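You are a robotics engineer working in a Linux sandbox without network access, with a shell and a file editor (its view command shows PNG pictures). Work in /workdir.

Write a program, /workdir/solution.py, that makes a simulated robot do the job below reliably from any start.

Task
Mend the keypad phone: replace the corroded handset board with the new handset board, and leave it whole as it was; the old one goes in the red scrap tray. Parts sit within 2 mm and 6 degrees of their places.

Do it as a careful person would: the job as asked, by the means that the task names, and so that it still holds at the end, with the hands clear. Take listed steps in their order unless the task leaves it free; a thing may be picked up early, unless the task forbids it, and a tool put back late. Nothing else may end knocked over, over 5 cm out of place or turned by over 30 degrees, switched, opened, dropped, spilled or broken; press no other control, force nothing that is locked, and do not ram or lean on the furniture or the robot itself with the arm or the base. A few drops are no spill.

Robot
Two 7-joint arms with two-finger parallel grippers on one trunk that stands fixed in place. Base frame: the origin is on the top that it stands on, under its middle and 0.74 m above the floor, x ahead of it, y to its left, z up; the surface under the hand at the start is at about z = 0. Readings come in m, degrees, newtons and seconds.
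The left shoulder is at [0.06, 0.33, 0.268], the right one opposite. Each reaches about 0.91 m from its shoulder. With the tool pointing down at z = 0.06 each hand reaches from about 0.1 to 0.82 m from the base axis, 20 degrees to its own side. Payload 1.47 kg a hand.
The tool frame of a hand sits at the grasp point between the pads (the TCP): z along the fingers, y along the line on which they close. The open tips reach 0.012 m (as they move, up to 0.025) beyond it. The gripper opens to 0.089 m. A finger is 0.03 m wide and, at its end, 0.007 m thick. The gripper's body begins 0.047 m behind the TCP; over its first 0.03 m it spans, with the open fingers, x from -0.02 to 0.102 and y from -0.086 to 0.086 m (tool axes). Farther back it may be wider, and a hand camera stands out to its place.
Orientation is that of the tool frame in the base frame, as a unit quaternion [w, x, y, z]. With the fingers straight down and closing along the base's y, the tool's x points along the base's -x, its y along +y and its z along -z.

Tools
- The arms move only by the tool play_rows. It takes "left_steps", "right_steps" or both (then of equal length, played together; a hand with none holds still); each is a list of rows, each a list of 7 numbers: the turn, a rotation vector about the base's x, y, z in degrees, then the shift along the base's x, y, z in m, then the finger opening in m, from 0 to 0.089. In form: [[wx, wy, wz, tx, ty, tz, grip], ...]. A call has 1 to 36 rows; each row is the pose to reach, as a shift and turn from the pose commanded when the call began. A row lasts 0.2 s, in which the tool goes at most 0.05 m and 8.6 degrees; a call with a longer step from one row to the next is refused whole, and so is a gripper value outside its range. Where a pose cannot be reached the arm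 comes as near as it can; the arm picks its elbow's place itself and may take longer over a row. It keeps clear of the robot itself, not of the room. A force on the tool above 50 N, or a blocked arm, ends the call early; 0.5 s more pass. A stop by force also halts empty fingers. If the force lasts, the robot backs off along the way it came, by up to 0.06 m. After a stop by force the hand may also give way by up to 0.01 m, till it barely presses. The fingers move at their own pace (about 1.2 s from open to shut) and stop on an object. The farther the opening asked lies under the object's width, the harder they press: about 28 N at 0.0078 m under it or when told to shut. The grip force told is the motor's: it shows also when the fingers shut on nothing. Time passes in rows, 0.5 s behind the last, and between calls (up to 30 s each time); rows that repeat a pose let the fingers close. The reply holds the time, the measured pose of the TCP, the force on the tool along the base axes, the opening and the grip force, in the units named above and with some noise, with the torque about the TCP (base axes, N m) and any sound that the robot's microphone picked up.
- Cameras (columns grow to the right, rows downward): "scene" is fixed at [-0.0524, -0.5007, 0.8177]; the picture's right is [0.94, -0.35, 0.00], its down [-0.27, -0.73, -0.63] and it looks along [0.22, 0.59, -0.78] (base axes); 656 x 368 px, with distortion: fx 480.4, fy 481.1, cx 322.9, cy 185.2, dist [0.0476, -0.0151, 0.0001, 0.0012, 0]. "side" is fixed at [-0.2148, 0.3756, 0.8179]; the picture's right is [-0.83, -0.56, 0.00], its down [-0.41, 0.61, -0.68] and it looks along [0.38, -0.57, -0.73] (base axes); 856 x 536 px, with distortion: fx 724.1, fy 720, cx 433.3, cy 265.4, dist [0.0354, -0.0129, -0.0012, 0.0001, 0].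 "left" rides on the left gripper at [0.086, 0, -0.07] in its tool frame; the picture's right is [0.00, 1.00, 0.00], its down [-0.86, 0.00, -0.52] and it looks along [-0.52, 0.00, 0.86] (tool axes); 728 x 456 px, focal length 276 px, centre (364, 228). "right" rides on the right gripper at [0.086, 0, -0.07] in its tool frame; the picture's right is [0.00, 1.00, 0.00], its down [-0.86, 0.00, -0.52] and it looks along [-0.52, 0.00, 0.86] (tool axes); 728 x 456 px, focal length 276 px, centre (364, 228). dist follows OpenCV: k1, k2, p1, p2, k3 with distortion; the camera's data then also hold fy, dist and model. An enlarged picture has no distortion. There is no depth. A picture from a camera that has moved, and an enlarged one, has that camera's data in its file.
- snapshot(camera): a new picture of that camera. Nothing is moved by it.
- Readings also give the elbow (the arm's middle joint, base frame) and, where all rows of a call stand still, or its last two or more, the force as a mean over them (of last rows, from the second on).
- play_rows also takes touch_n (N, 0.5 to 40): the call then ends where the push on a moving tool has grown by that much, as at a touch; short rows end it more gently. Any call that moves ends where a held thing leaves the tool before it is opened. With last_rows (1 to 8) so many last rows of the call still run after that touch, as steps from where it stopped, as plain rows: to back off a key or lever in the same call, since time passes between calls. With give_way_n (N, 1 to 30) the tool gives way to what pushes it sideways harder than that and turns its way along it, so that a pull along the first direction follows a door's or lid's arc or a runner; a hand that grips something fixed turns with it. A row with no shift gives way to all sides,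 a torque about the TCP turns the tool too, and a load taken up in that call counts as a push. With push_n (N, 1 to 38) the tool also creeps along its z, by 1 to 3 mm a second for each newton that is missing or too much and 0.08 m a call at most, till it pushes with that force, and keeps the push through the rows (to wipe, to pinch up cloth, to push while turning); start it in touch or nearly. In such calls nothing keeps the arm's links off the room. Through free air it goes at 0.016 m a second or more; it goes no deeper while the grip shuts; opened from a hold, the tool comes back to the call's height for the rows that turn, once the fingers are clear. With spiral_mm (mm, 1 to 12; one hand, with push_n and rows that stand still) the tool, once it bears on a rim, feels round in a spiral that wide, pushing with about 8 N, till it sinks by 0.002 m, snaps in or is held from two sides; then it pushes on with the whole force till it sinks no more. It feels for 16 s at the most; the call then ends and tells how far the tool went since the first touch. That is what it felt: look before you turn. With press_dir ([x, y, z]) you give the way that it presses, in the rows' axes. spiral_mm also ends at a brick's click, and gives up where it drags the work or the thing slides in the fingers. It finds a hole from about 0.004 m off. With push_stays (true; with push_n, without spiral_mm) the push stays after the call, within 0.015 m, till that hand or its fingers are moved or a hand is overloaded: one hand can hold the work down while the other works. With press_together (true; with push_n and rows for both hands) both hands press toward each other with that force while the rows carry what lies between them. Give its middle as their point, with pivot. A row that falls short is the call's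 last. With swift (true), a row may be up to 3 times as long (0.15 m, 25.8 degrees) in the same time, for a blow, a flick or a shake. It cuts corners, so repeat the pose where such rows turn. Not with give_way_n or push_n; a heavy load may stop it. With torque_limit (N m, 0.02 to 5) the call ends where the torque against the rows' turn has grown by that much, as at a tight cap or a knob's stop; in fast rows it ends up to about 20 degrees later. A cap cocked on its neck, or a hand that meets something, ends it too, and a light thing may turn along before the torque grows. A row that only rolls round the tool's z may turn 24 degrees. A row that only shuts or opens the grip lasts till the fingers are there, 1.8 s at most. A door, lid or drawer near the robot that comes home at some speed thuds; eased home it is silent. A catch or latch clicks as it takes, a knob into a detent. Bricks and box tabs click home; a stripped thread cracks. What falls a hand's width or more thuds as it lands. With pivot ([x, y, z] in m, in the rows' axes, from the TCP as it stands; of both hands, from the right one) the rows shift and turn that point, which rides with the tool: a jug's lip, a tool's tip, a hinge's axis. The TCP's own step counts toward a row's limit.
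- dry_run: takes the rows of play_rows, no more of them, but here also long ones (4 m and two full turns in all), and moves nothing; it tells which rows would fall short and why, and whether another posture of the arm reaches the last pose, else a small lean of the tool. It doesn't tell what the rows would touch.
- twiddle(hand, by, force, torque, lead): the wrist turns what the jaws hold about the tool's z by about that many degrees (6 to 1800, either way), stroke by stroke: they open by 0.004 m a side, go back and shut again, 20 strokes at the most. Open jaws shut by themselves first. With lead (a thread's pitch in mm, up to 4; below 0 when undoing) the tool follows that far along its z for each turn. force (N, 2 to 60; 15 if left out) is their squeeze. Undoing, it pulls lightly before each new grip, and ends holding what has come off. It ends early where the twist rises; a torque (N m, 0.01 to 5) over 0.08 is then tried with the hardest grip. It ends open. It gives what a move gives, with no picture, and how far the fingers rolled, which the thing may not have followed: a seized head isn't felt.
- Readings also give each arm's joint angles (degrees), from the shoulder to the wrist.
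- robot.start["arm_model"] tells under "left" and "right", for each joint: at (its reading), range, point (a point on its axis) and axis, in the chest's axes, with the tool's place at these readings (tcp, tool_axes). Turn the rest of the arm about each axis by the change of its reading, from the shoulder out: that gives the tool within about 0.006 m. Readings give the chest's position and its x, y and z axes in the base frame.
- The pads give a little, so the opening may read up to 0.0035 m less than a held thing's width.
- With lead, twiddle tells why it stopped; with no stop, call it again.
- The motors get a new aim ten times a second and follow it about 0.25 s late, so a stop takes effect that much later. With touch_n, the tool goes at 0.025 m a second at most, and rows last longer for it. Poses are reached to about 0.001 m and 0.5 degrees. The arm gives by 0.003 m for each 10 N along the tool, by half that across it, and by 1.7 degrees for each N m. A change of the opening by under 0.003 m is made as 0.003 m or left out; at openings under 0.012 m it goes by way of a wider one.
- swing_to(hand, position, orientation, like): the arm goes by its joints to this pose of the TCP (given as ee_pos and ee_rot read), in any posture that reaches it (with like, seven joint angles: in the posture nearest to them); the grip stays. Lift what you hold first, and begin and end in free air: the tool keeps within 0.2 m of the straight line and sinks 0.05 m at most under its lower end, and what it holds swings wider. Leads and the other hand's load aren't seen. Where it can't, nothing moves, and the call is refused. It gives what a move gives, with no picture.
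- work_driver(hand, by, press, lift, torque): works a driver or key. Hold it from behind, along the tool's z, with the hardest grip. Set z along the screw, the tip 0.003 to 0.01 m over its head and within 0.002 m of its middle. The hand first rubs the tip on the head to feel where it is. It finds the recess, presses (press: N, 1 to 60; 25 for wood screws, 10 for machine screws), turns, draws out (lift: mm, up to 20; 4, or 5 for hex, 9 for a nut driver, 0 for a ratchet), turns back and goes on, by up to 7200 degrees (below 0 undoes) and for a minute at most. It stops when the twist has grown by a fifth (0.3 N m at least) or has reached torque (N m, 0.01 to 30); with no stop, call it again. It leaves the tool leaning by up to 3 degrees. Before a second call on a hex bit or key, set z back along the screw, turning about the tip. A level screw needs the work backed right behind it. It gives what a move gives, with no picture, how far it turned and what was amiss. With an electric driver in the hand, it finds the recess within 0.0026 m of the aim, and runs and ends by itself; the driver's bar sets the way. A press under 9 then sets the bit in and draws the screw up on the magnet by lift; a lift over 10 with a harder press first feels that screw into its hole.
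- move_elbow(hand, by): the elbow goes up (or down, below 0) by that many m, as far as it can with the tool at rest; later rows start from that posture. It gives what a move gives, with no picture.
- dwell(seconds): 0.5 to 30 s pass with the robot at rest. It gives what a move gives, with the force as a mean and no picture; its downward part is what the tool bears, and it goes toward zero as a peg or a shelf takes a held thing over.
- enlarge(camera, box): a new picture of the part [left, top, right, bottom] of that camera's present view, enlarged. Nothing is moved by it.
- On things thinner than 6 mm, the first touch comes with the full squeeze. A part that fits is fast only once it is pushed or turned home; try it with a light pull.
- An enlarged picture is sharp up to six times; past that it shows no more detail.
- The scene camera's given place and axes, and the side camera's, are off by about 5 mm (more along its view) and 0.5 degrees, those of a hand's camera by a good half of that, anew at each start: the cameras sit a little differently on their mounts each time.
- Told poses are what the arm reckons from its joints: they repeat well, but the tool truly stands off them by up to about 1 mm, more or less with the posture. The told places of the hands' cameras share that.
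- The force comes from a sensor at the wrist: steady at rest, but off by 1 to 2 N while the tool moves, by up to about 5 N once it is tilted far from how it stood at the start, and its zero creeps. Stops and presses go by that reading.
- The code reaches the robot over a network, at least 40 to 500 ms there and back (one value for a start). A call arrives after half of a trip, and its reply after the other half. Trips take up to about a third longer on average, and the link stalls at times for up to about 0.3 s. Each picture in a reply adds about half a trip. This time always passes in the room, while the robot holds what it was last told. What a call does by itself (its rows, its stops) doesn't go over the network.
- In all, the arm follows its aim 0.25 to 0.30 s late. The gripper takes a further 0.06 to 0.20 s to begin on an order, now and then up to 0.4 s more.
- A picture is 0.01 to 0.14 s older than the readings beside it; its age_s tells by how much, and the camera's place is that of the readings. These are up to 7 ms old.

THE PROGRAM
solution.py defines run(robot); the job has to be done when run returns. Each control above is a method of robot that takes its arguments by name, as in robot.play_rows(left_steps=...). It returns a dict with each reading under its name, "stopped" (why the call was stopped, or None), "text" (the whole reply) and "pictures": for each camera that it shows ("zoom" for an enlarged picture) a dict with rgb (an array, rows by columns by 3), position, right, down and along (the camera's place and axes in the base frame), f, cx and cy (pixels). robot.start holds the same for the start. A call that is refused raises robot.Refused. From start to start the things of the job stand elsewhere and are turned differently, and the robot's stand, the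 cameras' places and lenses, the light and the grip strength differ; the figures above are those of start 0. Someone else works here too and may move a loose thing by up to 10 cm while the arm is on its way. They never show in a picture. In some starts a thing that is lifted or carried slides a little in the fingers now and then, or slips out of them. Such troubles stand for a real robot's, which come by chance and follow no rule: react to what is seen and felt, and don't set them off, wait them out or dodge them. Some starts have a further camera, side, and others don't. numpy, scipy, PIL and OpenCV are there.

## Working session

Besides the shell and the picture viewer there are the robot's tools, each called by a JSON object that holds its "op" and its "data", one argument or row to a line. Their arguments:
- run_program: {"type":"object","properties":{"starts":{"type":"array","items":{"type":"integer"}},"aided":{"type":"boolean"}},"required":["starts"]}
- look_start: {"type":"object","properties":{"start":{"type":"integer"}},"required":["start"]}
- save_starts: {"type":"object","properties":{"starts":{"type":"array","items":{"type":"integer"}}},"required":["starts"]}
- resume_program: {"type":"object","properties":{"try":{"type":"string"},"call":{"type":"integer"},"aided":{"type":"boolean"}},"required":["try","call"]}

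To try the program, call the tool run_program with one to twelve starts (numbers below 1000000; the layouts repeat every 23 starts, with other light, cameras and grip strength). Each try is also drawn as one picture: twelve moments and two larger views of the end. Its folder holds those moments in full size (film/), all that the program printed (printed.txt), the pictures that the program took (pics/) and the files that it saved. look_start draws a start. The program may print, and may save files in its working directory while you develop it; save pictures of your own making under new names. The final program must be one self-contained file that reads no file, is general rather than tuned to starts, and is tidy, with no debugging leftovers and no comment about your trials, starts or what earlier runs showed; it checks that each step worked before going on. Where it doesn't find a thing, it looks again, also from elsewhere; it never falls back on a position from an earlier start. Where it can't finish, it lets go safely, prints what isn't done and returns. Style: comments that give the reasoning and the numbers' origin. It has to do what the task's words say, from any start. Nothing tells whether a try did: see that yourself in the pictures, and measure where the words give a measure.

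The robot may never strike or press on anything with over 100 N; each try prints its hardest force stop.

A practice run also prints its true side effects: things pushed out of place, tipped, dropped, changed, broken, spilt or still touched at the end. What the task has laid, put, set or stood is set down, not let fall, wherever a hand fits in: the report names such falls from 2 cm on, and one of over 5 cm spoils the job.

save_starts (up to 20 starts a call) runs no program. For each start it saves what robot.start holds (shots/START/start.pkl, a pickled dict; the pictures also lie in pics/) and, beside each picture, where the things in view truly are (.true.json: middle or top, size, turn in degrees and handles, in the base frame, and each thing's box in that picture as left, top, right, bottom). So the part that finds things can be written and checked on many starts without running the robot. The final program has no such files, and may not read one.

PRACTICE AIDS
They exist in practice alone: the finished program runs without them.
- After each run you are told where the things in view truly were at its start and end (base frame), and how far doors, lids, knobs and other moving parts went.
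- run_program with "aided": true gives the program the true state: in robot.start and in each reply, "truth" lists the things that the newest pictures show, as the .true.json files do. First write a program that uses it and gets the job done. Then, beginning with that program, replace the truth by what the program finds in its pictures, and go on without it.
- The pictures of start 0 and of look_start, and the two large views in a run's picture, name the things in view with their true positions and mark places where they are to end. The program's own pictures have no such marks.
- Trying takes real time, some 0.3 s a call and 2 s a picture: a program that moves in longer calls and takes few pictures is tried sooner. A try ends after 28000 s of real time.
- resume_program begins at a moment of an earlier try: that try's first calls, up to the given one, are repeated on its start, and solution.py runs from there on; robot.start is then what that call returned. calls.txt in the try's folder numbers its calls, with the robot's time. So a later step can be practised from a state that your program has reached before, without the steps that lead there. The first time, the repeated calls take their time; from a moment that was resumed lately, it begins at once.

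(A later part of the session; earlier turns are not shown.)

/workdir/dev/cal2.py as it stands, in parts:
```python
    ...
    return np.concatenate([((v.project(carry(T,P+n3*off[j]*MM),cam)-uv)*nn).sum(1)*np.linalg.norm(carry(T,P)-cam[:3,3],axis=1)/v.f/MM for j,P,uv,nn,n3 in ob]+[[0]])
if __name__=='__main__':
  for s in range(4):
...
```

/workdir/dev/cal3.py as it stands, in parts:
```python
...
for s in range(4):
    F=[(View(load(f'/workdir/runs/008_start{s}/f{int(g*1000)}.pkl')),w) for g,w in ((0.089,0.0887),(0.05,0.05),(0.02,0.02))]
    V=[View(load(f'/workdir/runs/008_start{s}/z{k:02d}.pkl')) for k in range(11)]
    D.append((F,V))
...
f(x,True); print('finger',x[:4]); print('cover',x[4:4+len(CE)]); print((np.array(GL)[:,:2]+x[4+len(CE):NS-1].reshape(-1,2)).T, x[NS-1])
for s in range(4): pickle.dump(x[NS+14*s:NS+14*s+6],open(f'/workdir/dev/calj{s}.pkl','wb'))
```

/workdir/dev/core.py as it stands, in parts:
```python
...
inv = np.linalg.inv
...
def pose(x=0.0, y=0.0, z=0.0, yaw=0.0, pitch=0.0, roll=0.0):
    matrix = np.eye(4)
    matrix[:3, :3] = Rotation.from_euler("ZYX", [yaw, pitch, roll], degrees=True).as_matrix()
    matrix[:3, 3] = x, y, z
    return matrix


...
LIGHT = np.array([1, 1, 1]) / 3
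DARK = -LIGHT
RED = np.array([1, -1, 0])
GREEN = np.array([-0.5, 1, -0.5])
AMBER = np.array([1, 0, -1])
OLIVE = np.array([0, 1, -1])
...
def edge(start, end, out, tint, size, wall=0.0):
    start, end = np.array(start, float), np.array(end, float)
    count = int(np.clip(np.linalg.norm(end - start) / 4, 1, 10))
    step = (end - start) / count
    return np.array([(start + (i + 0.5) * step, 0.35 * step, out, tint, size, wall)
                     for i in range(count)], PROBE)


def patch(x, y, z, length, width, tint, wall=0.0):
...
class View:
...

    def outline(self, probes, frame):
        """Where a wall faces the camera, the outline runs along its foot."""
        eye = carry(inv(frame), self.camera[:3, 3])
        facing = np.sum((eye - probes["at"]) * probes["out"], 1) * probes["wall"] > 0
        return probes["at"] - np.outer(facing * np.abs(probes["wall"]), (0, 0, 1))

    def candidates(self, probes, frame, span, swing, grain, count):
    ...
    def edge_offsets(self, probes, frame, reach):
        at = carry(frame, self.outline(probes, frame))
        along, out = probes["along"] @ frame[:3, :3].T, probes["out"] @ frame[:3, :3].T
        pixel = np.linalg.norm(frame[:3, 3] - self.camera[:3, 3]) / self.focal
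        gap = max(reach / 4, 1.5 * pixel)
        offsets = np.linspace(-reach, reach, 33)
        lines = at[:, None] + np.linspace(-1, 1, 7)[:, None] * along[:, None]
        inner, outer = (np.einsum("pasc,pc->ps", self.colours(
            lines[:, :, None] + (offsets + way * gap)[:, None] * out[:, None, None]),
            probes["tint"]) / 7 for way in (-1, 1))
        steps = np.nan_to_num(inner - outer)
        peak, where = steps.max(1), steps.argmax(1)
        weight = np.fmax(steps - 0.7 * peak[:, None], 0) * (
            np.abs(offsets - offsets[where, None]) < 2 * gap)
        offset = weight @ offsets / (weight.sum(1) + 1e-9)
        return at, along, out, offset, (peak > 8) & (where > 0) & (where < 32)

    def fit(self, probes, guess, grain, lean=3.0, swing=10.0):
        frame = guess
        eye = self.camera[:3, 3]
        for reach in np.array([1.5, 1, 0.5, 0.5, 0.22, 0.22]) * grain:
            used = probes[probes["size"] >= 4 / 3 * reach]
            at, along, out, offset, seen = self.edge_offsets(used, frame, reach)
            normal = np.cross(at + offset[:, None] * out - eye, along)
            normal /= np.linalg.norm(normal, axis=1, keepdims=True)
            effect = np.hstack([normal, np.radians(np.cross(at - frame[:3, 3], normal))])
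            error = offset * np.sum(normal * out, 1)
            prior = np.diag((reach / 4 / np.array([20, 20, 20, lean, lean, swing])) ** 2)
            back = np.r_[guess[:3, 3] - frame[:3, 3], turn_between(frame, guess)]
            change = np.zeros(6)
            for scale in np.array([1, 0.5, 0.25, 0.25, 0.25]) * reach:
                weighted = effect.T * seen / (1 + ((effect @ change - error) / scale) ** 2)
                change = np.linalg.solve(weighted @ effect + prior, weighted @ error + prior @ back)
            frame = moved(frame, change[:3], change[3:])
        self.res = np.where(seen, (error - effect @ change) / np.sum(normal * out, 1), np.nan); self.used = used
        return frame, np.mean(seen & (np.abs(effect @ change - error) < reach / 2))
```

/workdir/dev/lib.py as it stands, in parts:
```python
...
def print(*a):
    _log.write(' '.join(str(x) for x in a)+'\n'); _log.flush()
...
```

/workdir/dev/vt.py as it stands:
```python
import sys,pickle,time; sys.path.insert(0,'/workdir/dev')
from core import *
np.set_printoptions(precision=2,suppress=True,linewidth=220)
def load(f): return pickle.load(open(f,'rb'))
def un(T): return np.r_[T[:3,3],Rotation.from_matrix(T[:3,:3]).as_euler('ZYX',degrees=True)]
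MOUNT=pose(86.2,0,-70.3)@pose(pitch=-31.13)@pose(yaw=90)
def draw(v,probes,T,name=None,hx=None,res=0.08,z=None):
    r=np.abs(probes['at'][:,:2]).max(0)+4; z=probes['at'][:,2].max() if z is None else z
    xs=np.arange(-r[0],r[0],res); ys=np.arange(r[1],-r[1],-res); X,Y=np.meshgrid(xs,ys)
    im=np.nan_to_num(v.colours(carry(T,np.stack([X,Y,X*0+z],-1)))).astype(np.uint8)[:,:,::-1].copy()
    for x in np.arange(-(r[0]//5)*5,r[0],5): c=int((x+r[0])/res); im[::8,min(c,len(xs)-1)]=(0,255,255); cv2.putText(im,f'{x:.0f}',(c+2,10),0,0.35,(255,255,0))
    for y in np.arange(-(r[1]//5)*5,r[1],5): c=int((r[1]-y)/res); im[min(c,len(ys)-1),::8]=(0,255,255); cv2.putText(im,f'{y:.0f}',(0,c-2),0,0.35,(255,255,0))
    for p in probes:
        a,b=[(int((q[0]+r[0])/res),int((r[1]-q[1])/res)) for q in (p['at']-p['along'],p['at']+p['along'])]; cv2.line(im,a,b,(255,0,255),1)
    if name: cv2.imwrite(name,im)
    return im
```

View /workdir/pics/m.png

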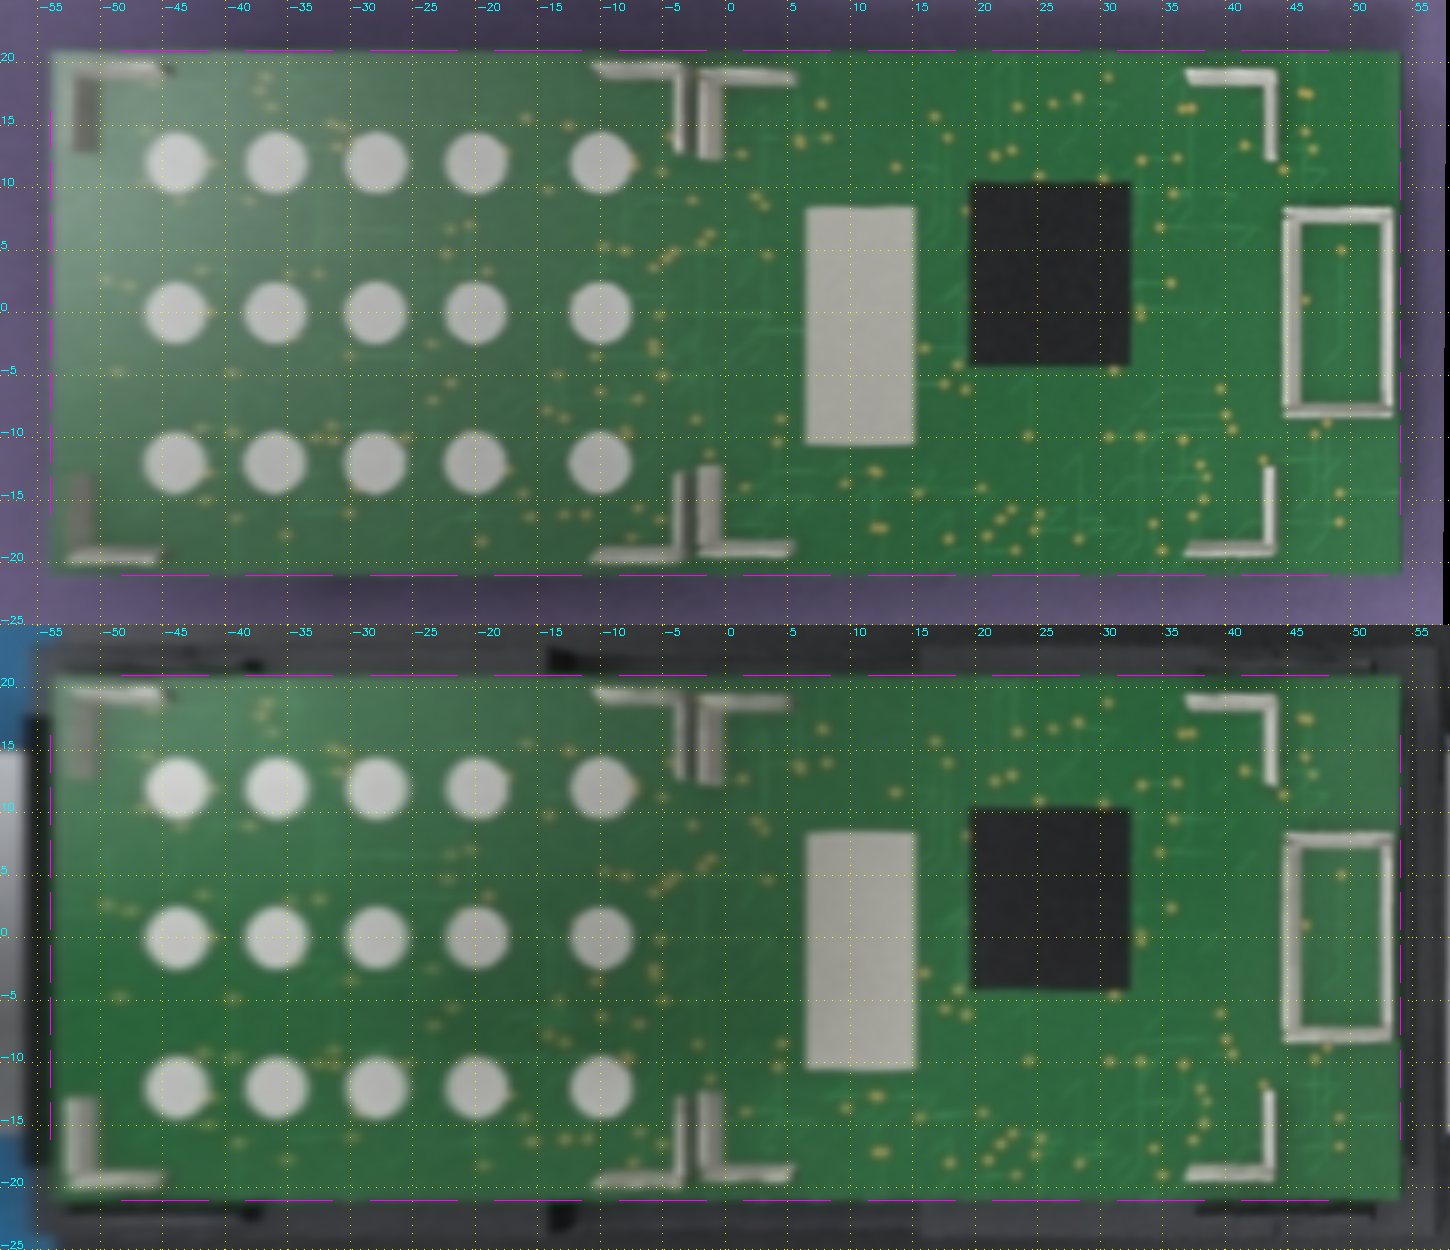

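```bash
cd /workdir; cat > dev/models.py <<'E'
def fingers(opening):
    h, z = opening / 2, tip_reach(opening)
    return np.concatenate([probe for s in (1, -1) for probe in (
        edge((16, s * (h + 7), z - 4), (16, s * (h + 7), z - 17), (0, s, 0), DARK, 7),
        edge((16, s * (h + 3), z - 1), (16, s * (h + 6), z - 1), (0.7071, 0, 0.7071), DARK, 7),
        edge((10, s * h, z - 1), (-10, s * h, z - 1), (0, -s, 0), DARK, 7),
        edge((-15, s * h, z - 7), (-15, s * h, z - 23), (0, -s, 0), DARK, 7))])
def tip_reach(w): return 12+np.sqrt(55**2-(w/2-8.985)**2)-42.039
M={}
M['cover']=[patch(0,0,7,114,48,RED,7),patch(23.5,0,7,35,32,-RED,-1.5),patch(-27,0,7,42,34,-RED,-1.5)]
M['keypad']=[patch(16.6,11.3,7,7,10,GREEN,2),patch(16.6,-11.3,7,7,10,RED,2)]+[patch(x,y,7,4.4,3,DARK) for x,y in [(8.1,0),(8.1,-11.3),(-0.3,11.3),(-0.3,0),(-0.3,-11.3),(-8.7,11.3),(-8.7,0),(-8.7,-11.3),(-17.1,0),(8.1,11.3)]]
M['display']=[patch(2.7,0,4,34.8,32.6,DARK),patch(-18.9,0,4,5.2,21.6,AMBER)]
M['capsule']=[patch(0,0,4,6,14,AMBER)]+[patch(x,y,4,0.9,0.9,DARK) for x in(-1.2,1.2) for y in(-5,-3,-1,1,3,5)]
M['new']=[patch(0,0,1,108,42,GREEN,1),patch(10.8,-1.05,1,8.64,18.9,LIGHT),patch(25.92,3.15,1,12.96,14.7,-GREEN)]+[patch(x,y,1,5,5,LIGHT) for x in(-44,-36,-28,-20,-10) for y in (-12,0,12)]
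M['old']=[patch(0,0,1,108,42,OLIVE,1)]
E
cat > /tmp/t.py <<'E'
import sys; sys.path.insert(0,'/workdir/dev')
from vt import *
exec(open('/workdir/dev/models.py').read())
def fix(s):
    x=load(f'/workdir/dev/calj{s}.pkl'); return pose(*x)
def report(name,res,parts):
    res=np.array(res); i=0
    print(name)
    for p in parts:
        r=res[:,i:i+len(p)]; i+=len(p); o=[]
        for d in ((1,0,0),(-1,0,0),(0,1,0),(0,-1,0)):
            m=p['out']@d>0.5; o.append('%5.2f±%4.2f(%2d%%)'%(np.nanmedian(r[:,m]),np.nanstd(r[:,m]),100*np.isfinite(r[:,m]).mean()))
        print('   ',p['at'].mean(0),*o)
def test(name,cases,grain=2):
    P=np.concatenate(M[name]); res=[]
    for f,s,G in cases:
        v=View(load('/workdir/runs/'+f+'.pkl'),fix(s) if s is not None else np.eye(4))
        c=v.candidates(P,G,10,15,grain,3); T,q=v.fit(P,c[0][1],grain); print(name,f,[round(float(a),2) for a,_ in c],un(T),round(q,2)); res.append(v.res)
    report(name,res,M[name])
import warnings; warnings.simplefilter('ignore')
if __name__=='__main__':
  test('cover',[(f'008_start{s}/z{k:02d}',s,pose(190,0,26)) for s in range(4) for k in (0,1,6,10)]+[('006_start0/cov_0',0,pose(185,214,7))])
  test('keypad',[(f'008_start{s}/z{k:02d}',s,pose(163,0,27)) for s in range(4) for k in (1,6)]+[('006_start0/in_3',0,pose(163,0,27)),('006_start0/in_0',0,pose(163,0,27)),('007_start0/key_h_0',0,pose(163,0,54)),('007_start0/key_r_0',0,pose(124,139,14))])
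  test('display',[('006_start0/in_2',0,pose(211,0,27)),('006_start0/in_0',0,pose(211,0,27)),('007_start0/dis_g_0',0,pose(211,0,27)),('007_start0/dis_h_0',0,pose(211,0,55)),('007_start0/dis_r_0',0,pose(200,140,14))])
  test('capsule',[('006_start0/in_1',0,pose(239,0,27)),('006_start0/in2_0',0,pose(239,0,27)),('007_start0/cap_g_0',0,pose(239,0,27)),('007_start0/cap_h_0',0,pose(239,0,57)),('007_start0/cap_r_0',0,pose(260,140,14))])
  test('new',[('014_start0/nb_a_0',None,pose(108,-139,14,-8)),('014_start0/nb_b_0',None,pose(108,-139,14,-8)),('014_start0/nb_h_0',None,pose(106,-142,42,-8)),('014_start0/nb_j_0',None,pose(190,0,30)),('014_start0/nb_k_0',None,pose(190,0,26))])
  test('old',[('007_start0/old_0',0,pose(190,0,26)),('011_start0/ob_a_0',0,pose(190,0,26)),('014_start0/L0_0',None,pose(190,0,26)),('014_start0/L1_0',None,pose(190,0,26)),('014_start0/ob_a_0',None,pose(190,0,26)),('014_start0/ob_h_0',None,pose(190,0,52)),('014_start0/tray_b_0',None,pose(271,-211,6,-84))])
E
python3 /tmp/t.py
```

```text
cover 008_start0/z00 [0.87] [190.     0.33  27.68  -0.02  -0.76  -0.19] 0.82
cover 008_start0/z01 [0.88] [190.1    0.47  27.46  -0.05  -0.41  -0.11] 0.79
cover 008_start0/z06 [0.79] [189.41   0.48  27.04  -0.07  -0.48  -0.07] 0.82
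cover 008_start0/z10 [0.84] [190.17   0.49  27.05  -0.04  -0.13   0.16] 0.83
cover 008_start1/z00 [0.89] [189.73  -0.79  26.65   0.06  -0.61   0.17] 0.82
cover 008_start1/z01 [0.89] [189.91  -0.8   26.52   0.03  -0.32   0.01] 0.76
cover 008_start1/z06 [0.81] [189.38  -0.9   26.24   0.02  -0.52   0.04] 0.82
cover 008_start1/z10 [0.9] [189.97  -0.86  26.24   0.03  -0.18   0.07] 0.85
cover 008_start2/z00 [0.88] [190.74  -0.33  26.79   0.05  -0.65   0.16] 0.8
cover 008_start2/z01 [0.9] [190.53  -0.27  26.4    0.03  -0.32   0.41] 0.74
cover 008_start2/z06 [0.81] [190.46  -0.31  26.12   0.03  -0.24   0.26] 0.76
cover 008_start2/z10 [0.91] [190.67  -0.37  26.33   0.01  -0.17   0.19] 0.85
cover 008_start3/z00 [0.88] [190.41   0.25  26.83  -0.08  -0.55  -0.19] 0.78
cover 008_start3/z01 [0.89] [189.85   0.48  26.62  -0.07  -0.8    0.02] 0.7
cover 008_start3/z06 [0.8] [190.27   0.36  26.34  -0.07  -0.23   0.07] 0.73
cover 008_start3/z10 [0.88] [190.52   0.45  26.32  -0.04  -0.17  -0.01] 0.85
cover 006_start0/cov_0 [0.76] [184.8  215.15   8.11  -0.33  -0.23   0.1 ] 0.77
cover
    [-0.  0.  7.] -0.05±0.06(37%) -0.02±0.04(98%) -0.01±0.05(100%)  0.00±0.04(100%)
    [23.5 -0.   7. ]  0.03±0.11(94%)  0.17±0.09(58%)  0.01±0.05(100%) -0.01±0.04(100%)
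    [-27.   0.   7.]  0.05±0.11(77%)   nan± nan( 0%)  0.09±0.07(100%)  0.09±0.06(87%)
keypad 008_start0/z01 [0.64] [164.91   0.61  29.67  -0.2   -1.18   0.32] 0.81
keypad 008_start0/z06 [0.56] [164.     0.54  28.73   0.2   -0.73  -0.56] 0.88
keypad 008_start1/z01 [0.66] [164.37  -0.76  28.36   0.09  -0.78  -0.17] 0.81
keypad 008_start1/z06 [0.56] [163.92  -0.89  27.84   0.2   -0.65  -0.38] 0.83
keypad 008_start2/z01 [0.68] [164.99  -0.28  28.24   0.13  -0.88  -0.12] 0.81
keypad 008_start2/z06 [0.55] [164.58  -0.32  27.59   0.24  -0.52  -0.34] 0.81
keypad 008_start3/z01 [0.64] [164.66   0.54  28.45   0.11  -0.68  -0.4 ] 0.83
keypad 008_start3/z06 [0.51] [164.15   0.41  27.75   0.03  -0.4   -0.27] 0.85
keypad 006_start0/in_3 [0.66] [163.85   0.7   28.85  -0.28  -0.36   0.37] 0.85
keypad 006_start0/in_0 [0.76] [163.64   0.62  28.57  -0.07  -0.46  -0.08] 0.83
keypad 007_start0/key_h_0 [0.75] [163.55   1.13  54.88   0.03  -0.31   0.23] 0.79
keypad 007_start0/key_r_0 [0.73] [125.15 139.74  15.53  -0.11  -0.3    0.44] 0.83
keypad
    [16.6 11.3  7. ] -0.16±0.24(50%) -0.04±0.10(100%)  0.00±0.05(100%) -0.02±0.07(100%)
    [ 16.6 -11.3   7. ]  0.31±0.01(16%) -0.04±0.04(100%) -0.10±0.04(100%) -0.21±0.10(91%)
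    [8.1 0.  7. ]  0.02±0.06(100%)  0.07±0.06(100%) -0.16±0.05(100%) -0.14±0.04(100%)
    [  8.1 -11.3   7. ] -0.02±0.07(100%)  0.03±0.03(100%) -0.03±0.03(100%) -0.07±0.04(100%)
    [-0.3 11.3  7. ] -0.12±0.06(100%) -0.27±0.14(50%)  0.01±0.05(100%) -0.20±0.09(100%)
    [-0.3  0.   7. ]  0.12±0.07(100%)  0.01±0.04(100%) -0.05±0.04(100%)  0.02±0.04(100%)
    [ -0.3 -11.3   7. ] -0.01±0.06(100%) -0.04±0.04(100%) -0.04±0.06(100%) -0.03±0.03(100%)
    [-8.7 11.3  7. ]  0.13±0.05(100%) -0.09±0.08(100%)   nan± nan( 0%) -0.31±0.01(33%)
    [-8.7  0.   7. ] -0.03±0.05(100%)  0.01±0.04(100%) -0.07±0.05(100%) -0.05±0.04(100%)
    [ -8.7 -11.3   7. ] -0.05±0.05(100%) -0.02±0.03(100%) -0.06±0.05(100%)  0.00±0.02(100%)
    [-17.1   0.    7. ] -0.08±0.04(100%) -0.01±0.06(100%)  0.05±0.10(100%) -0.00±0.05(100%)
    [ 8.1 11.3  7. ] -0.06±0.03(100%)  0.09±0.05(100%) -0.10±0.01(25%)   nan± nan( 0%)
display 006_start0/in_2 [0.62] [211.     0.56  27.52  -0.06  -0.76  -0.27] 1.0
display 006_start0/in_0 [0.7] [210.87   0.54  27.38  -0.06  -0.24  -0.18] 1.0
display 007_start0/dis_g_0 [0.59, 0.49, 0.46] [210.79   0.86  27.31   0.16  -0.39  -0.03] 1.0
display 007_start0/dis_h_0 [0.6, 0.5, 0.5] [210.81   0.52  55.1    0.18  -0.29  -0.08] 1.0
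display 007_start0/dis_r_0 [0.79] [199.44 140.97  14.08   0.11  -0.6   -0.01] 1.0
display
    [ 2.7 -0.   4. ] -0.00±0.02(100%) -0.09±0.06(100%)  0.00±0.02(100%) -0.00±0.02(100%)
    [-18.9  -0.    4. ] -0.12±0.04(100%) -0.01±0.02(100%)  0.05±0.02(100%)  0.05±0.04(100%)
capsule 006_start0/in_1 [0.72] [239.09   0.51  28.    -0.09  -0.54  -0.08] 1.0
capsule 006_start0/in2_0 [0.69] [239.03   0.47  28.01  -0.12  -0.18   0.06] 1.0
capsule 007_start0/cap_g_0 [0.84] [238.82   0.67  28.71  -0.22  -0.36  -0.09] 0.96
capsule 007_start0/cap_h_0 [0.67, 0.65] [243.17   1.15  51.48  -3.01  -1.24   1.09] 0.2
capsule 007_start0/cap_r_0 [0.79] [259.57 139.94  14.48  -0.19  -0.46   0.03] 1.0
capsule
    [ 0. -0.  4.]  0.10±0.10(86%) -0.18±0.08(100%) -0.04±0.03(80%) -0.03±0.12(100%)
    [-1.2 -5.   4. ] -0.07±0.01(80%) -0.01±0.04(100%) -0.01±0.01(80%)  0.00±0.01(80%)
    [-1.2 -3.   4. ] -0.06±0.01(80%) -0.01±0.05(100%) -0.01±0.00(80%) -0.00±0.01(80%)
    [-1.2 -1.   4. ] -0.06±0.01(80%) -0.01±0.00(80%) -0.01±0.00(80%) -0.00±0.13(100%)
    [-1.2  1.   4. ] -0.06±0.01(80%) -0.01±0.00(80%) -0.00±0.00(80%) -0.01±0.00(80%)
    [-1.2  3.   4. ] -0.06±0.01(80%) -0.01±0.01(80%) -0.00±0.00(80%) -0.01±0.01(80%)
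    [-1.2  5.   4. ] -0.06±0.02(80%) -0.01±0.00(80%)  0.01±0.01(80%) -0.01±0.01(80%)
    [ 1.2 -5.   4. ] -0.02±0.01(80%)  0.01±0.05(100%) -0.01±0.00(80%)  0.01±0.01(80%)
    [ 1.2 -3.   4. ] -0.02±0.01(80%)  0.00±0.01(80%) -0.00±0.01(80%)  0.00±0.01(80%)
    [ 1.2 -1.   4. ] -0.01±0.01(80%)  0.00±0.01(100%) -0.00±0.00(80%)  0.01±0.06(100%)
    [1.2 1.  4. ] -0.01±0.01(80%) -0.00±0.01(80%)  0.00±0.00(80%) -0.00±0.00(80%)
    [1.2 3.  4. ] -0.01±0.01(80%)  0.00±0.01(80%)  0.00±0.01(80%) -0.01±0.01(80%)
    [1.2 5.  4. ] -0.01±0.01(80%)  0.01±0.01(80%)  0.01±0.01(80%) -0.01±0.01(80%)
new 014_start0/nb_a_0 [0.69] [ 102.96 -138.04    9.14   -7.67    0.3     0.17] 0.99
new 014_start0/nb_b_0 [0.63] [ 103.12 -138.09    9.2    -7.71    0.31    0.39] 0.97
new 014_start0/nb_h_0 [0.46, 0.22] [ 100.95 -141.06   37.82   -8.54    0.46    0.2 ] 0.77
new 014_start0/nb_j_0 [0.5, 0.23] [185.66  -0.45  25.72  -0.49   0.28   0.27] 0.84
new 014_start0/nb_k_0 [0.65] [185.5    0.1   21.38  -0.1    0.29   0.26] 0.98
new
    [0. 0. 1.]  0.01±0.09(100%)  0.00±0.04(75%)  0.01±0.04(80%) -0.00±0.05(88%)
    [10.8  -1.05  1.  ]  0.02±0.04(100%)  0.05±0.02(100%)  0.09±0.05(100%)  0.09±0.01(100%)
    [25.92  3.15  1.  ]  0.04±0.04(100%) -0.04±0.03(93%) -0.03±0.04(100%)  0.03±0.04(100%)
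    [-44. -12.   1.] -0.12±0.06(100%) -0.12±0.03(100%) -0.20±0.03(100%) -0.17±0.04(100%)
    [-44.   0.   1.] -0.15±0.06(100%) -0.16±0.05(100%) -0.19±0.03(100%) -0.15±0.03(100%)
    [-44.  12.   1.] -0.11±0.04(100%) -0.15±0.03(80%) -0.21±0.02(100%) -0.20±0.03(100%)
    [-36. -12.   1.] -0.16±0.05(100%) -0.14±0.02(100%) -0.16±0.02(100%) -0.18±0.03(100%)
    [-36.   0.   1.] -0.15±0.04(100%) -0.16±0.03(100%) -0.21±0.03(100%) -0.15±0.03(100%)
    [-36.  12.   1.] -0.13±0.04(100%) -0.18±0.03(80%) -0.19±0.03(100%) -0.18±0.04(100%)
    [-28. -12.   1.] -0.15±0.04(100%) -0.16±0.02(100%) -0.19±0.02(100%) -0.16±0.03(100%)
    [-28.   0.   1.] -0.17±0.04(100%) -0.16±0.03(100%) -0.19±0.03(100%) -0.17±0.03(100%)
    [-28.  12.   1.] -0.14±0.04(100%) -0.20±0.05(80%) -0.20±0.03(100%) -0.16±0.03(100%)
    [-20. -12.   1.] -0.15±0.03(100%) -0.15±0.02(100%) -0.16±0.02(100%) -0.18±0.02(100%)
    [-20.   0.   1.] -0.16±0.03(100%) -0.16±0.03(100%) -0.20±0.03(100%) -0.18±0.02(100%)
    [-20.  12.   1.] -0.12±0.05(100%) -0.21±0.04(100%) -0.21±0.02(100%) -0.18±0.02(100%)
    [-10. -12.   1.] -0.21±0.02(100%) -0.16±0.01(100%) -0.14±0.04(100%) -0.18±0.01(100%)
    [-10.   0.   1.] -0.18±0.02(100%) -0.19±0.02(100%) -0.19±0.03(100%) -0.19±0.01(100%)
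    [-10.  12.   1.] -0.11±0.05(100%) -0.21±0.02(100%) -0.18±0.04(100%) -0.20±0.02(100%)
old 007_start0/old_0 [0.59, 0.28, 0.26] [189.66   0.34  27.12  -0.09  -0.06  -0.03] 1.0
old 011_start0/ob_a_0 [0.44] [189.5    0.51  26.93  -0.09  -0.16   0.04] 0.83
old 014_start0/L0_0 [0.52, 0.23, 0.23] [184.43  -0.21  21.33  -0.09   0.1    0.29] 1.0
old 014_start0/L1_0 [0.44, 0.26, 0.25] [185.15  -0.07  21.22  -0.09   0.33   0.23] 1.0
old 014_start0/ob_a_0 [0.43, 0.26, 0.25] [183.81  -0.28  22.    -0.09   0.32   0.1 ] 0.92
old 014_start0/ob_h_0 [0.3, 0.23, 0.22] [183.83  -0.2   47.47   0.02   0.3    0.01] 0.81
old 014_start0/tray_b_0 [0.33] [ 270.85 -205.7     2.06  -84.34    0.05    0.02] 0.81
old
    [0. 0. 1.] -0.02±0.09(94%) -0.01±0.05(85%)  0.00±0.06(91%) -0.00±0.06(94%)
```

```bash
cd /workdir; cat > /tmp/t2.py <<'E'
import sys; sys.path.insert(0,'/tmp')
from t import *
O=pose(189.8,0.5,26.7,-0.05)
P=np.concatenate(M['cover'])
a=draw(View(load('/workdir/runs/008_start0/z06.pkl'),fix(0)),P,O,res=0.085)
b=draw(View(load('/workdir/runs/008_start0/z03.pkl'),fix(0)),P,O,res=0.085)
c=cv2.imread('/workdir/runs/007_start0/cap_h_0.png'); d=cv2.imread('/workdir/runs/006_start0/cov_0.png')
e=np.hstack([c,d])[:,:a.shape[1]]
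cv2.imwrite('/workdir/pics/m.png',np.vstack([a,b,e]))
E
python3 /tmp/t2.py
```

```text
(no output)
```

View /workdir/pics/m.png

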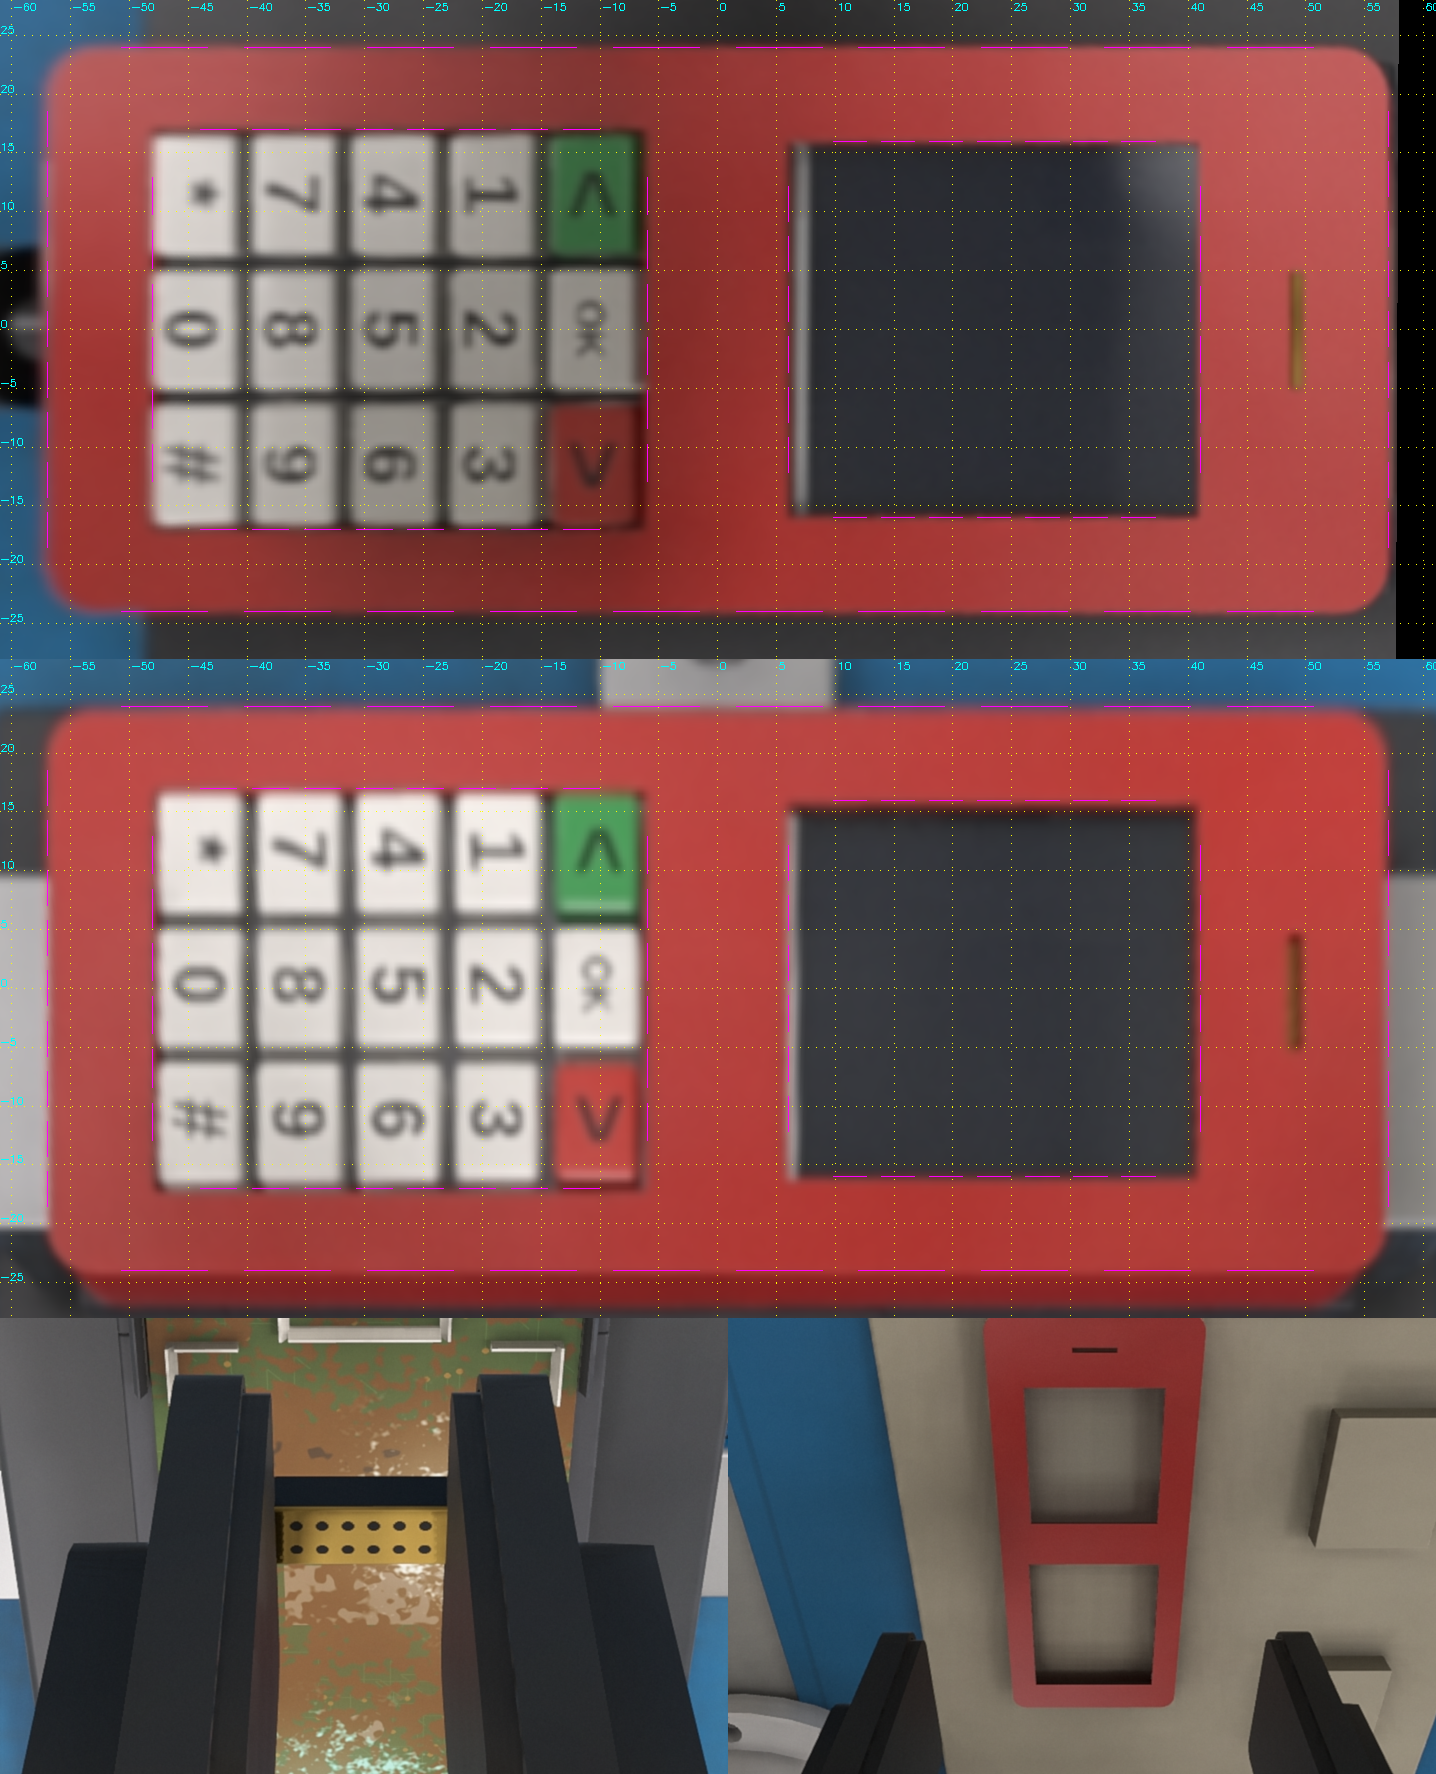

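```bash
cd /workdir; python3 - <<'E'
import re
s=open('dev/core.py').read()
s=s.replace("for reach in np.array([1.5, 1, 0.5, 0.5, 0.22, 0.22]) * grain:","for reach in np.geomspace(1.5 * grain, max(0.4, 2 * self.pixel(guess)), 5)[[0, 1, 2, 3, 4, 4]]:")
s=s.replace("""        pixel = np.linalg.norm(frame[:3, 3] - self.camera[:3, 3]) / self.focal
        gap = max(reach / 4, 1.5 * pixel)""","""        gap = max(reach / 4, 1.5 * self.pixel(frame))""")
s=s.replace("""    def outline(self""","""    def pixel(self, frame):
        return np.linalg.norm(frame[:3, 3] - self.camera[:3, 3]) / self.focal

    def outline(self""")
open('dev/core.py','w').write(s)
E
cat > /tmp/t3.py <<'E'
import sys; sys.path.insert(0,'/tmp')
from t import *
# finger edges against the joint calibration
for w,f in ((50,'f50'),(88.7,'f89')):
  for s in range(4):
    v=View(load(f'/workdir/runs/008_start{s}/{f}.pkl'),fix(s)); T=v.camera@inv(fix(s))@inv(MOUNT); P=fingers(w)
    at,al,out,off,seen=v.edge_offsets(P,T,1.0); print(w,s,np.where(seen,off,np.nan))
# parts against the touch/nominal frame of start 0
O=pose(189.8,0.5,26.7,-0.05)
for name,G,fs in (('keypad',pose(-27,0,1),['006_start0/in_3','006_start0/in_0','008_start0/z06']),('display',pose(21,0,1),['006_start0/in_2','006_start0/in_0']),('capsule',pose(49,0,1),['006_start0/in_1','006_start0/in2_0'])):
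    res=[]
    for f in fs:
        v=View(load('/workdir/runs/'+f+'.pkl'),fix(0)); P=np.concatenate(M[name]); at,al,out,off,seen=v.edge_offsets(P,O@G,0.7 if name!='capsule' else 0.45); res.append(np.where(seen,off,np.nan))
    report(name,res,M[name])
E
python3 /tmp/t3.py
```

```text
50 0 [-0.08 -0.08 -0.08 -0.85 -0.05 -0.05 -0.06 -0.06 -0.05 -0.12 -0.11 -0.1  -0.1  -0.08 -0.11 -0.06 -0.8   0.04  0.03  0.03  0.03  0.02 -0.09 -0.09 -0.1  -0.1 ]
50 1 [-0.15 -0.14 -0.14 -0.85  0.04  0.03  0.02  0.03  0.02 -0.06 -0.06 -0.05   nan -0.05 -0.05 -0.06 -0.86  0.    0.    0.    0.    0.   -0.08 -0.08 -0.07   nan]
50 2 [-0.09 -0.09 -0.08 -0.85  0.    0.    0.    0.   -0.   -0.09 -0.09 -0.09 -0.09 -0.03 -0.05 -0.07 -0.88 -0.03 -0.03 -0.03 -0.03 -0.03 -0.08 -0.08 -0.07  0.1 ]
50 3 [ 0.02  0.02  0.02 -0.9  -0.09 -0.1  -0.11 -0.1  -0.11 -0.11 -0.11 -0.1  -0.1  -0.04 -0.   -0.01 -0.84  0.03  0.03  0.02  0.02  0.01 -0.07 -0.08 -0.08 -0.08]
88.7 0 [-0.03 -0.03 -0.03 -0.92 -0.28 -0.27 -0.27 -0.23 -0.26 -0.33 -0.33 -0.3  -0.28  0.07  0.11  0.07 -0.87 -0.14 -0.16 -0.15 -0.16 -0.17 -0.34 -0.34 -0.33 -0.34]
88.7 1 [-0.08 -0.06   nan -0.9  -0.17 -0.18 -0.16 -0.15 -0.18 -0.28 -0.26 -0.25 -0.24  0.05  0.03  0.03 -0.91 -0.16 -0.17 -0.17 -0.16 -0.17 -0.28 -0.28 -0.27 -0.27]
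88.7 2 [ 0.    0.01  0.03 -0.9  -0.21 -0.22 -0.22 -0.17 -0.22 -0.33 -0.33 -0.32 -0.32  0.06  0.03   nan   nan -0.24 -0.24 -0.23 -0.24 -0.24 -0.3  -0.27 -0.27 -0.26]
88.7 3 [ 0.14  0.15  0.16   nan -0.38 -0.38 -0.38 -0.35 -0.4  -0.34 -0.33 -0.33 -0.32  0.2   0.18  0.19 -0.89 -0.19 -0.21 -0.21 -0.23 -0.22 -0.33 -0.32 -0.34 -0.34]
keypad
    [16.6 11.3  7. ] -0.18±0.23(100%) -0.33±0.03(100%)  0.17±0.07(100%) -0.22±0.02(100%)
    [ 16.6 -11.3   7. ] -0.43±0.12(66%) -0.32±0.05(100%) -0.09±0.04(100%) -0.01±0.09(100%)
    [8.1 0.  7. ]  0.25±0.04(100%) -0.21±0.06(100%) -0.04±0.08(100%) -0.27±0.03(100%)
    [  8.1 -11.3   7. ]  0.20±0.04(100%) -0.21±0.05(100%) -0.03±0.04(100%) -0.08±0.05(100%)
    [-0.3 11.3  7. ]  0.21±0.05(100%) -0.39±0.16(66%)  0.25±0.08(100%) -0.46±0.10(100%)
    [-0.3  0.   7. ]  0.41±0.07(100%) -0.28±0.04(100%)  0.07±0.02(100%) -0.13±0.07(100%)
    [ -0.3 -11.3   7. ]  0.22±0.06(100%) -0.28±0.05(100%) -0.05±0.02(100%) -0.05±0.06(100%)
    [-8.7 11.3  7. ]  0.42±0.09(100%) -0.32±0.12(100%) -0.57±0.00(66%)   nan± nan( 0%)
    [-8.7  0.   7. ]  0.22±0.07(100%) -0.27±0.05(100%)  0.05±0.03(100%) -0.16±0.06(100%)
    [ -8.7 -11.3   7. ]  0.19±0.04(100%) -0.27±0.04(100%) -0.05±0.01(100%) -0.03±0.07(100%)
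    [-17.1   0.    7. ]  0.13±0.05(100%) -0.29±0.06(100%)  0.09±0.03(100%) -0.11±0.11(100%)
    [ 8.1 11.3  7. ]  0.26±0.02(100%) -0.23±0.07(100%)  0.15±0.00(33%)   nan± nan( 0%)
display
    [ 2.7 -0.   4. ]  0.10±0.02(100%) -0.42±0.02(100%)  0.06±0.03(100%) -0.10±0.01(100%)
    [-18.9  -0.    4. ]  0.18±0.07(100%) -0.29±0.06(100%)  0.08±0.03(100%) -0.11±0.03(100%)
capsule
    [ 0. -0.  4.]  0.20±0.03(100%) -0.28±0.03(100%)  0.02±0.01(100%) -0.04±0.01(100%)
    [-1.2 -5.   4. ]  0.10±0.09(100%) -0.16±0.07(100%)  0.01±0.01(100%) -0.02±0.03(100%)
    [-1.2 -3.   4. ]  0.11±0.09(100%) -0.16±0.08(100%)  0.01±0.01(100%) -0.03±0.03(100%)
    [-1.2 -1.   4. ]  0.11±0.08(100%) -0.16±0.08(100%)  0.02±0.02(100%) -0.04±0.03(100%)
    [-1.2  1.   4. ]  0.11±0.08(100%) -0.16±0.08(100%)  0.03±0.02(100%) -0.05±0.03(100%)
    [-1.2  3.   4. ]  0.12±0.08(100%) -0.16±0.09(100%)  0.04±0.01(100%) -0.06±0.03(100%)
    [-1.2  5.   4. ]  0.12±0.09(100%) -0.16±0.08(100%)  0.05±0.02(100%) -0.07±0.03(100%)
    [ 1.2 -5.   4. ]  0.15±0.09(100%) -0.15±0.08(100%) -0.00±0.01(100%) -0.02±0.03(100%)
    [ 1.2 -3.   4. ]  0.16±0.09(100%) -0.15±0.08(100%)  0.01±0.01(100%) -0.03±0.04(100%)
    [ 1.2 -1.   4. ]  0.16±0.09(100%) -0.16±0.08(100%)  0.02±0.01(100%) -0.04±0.04(100%)
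    [1.2 1.  4. ]  0.16±0.08(100%) -0.16±0.08(100%)  0.03±0.01(100%) -0.05±0.04(100%)
    [1.2 3.  4. ]  0.16±0.08(100%) -0.16±0.09(100%)  0.03±0.01(100%) -0.06±0.03(100%)
    [1.2 5.  4. ]  0.16±0.08(100%) -0.15±0.08(100%)  0.04±0.01(100%) -0.07±0.03(100%)
```

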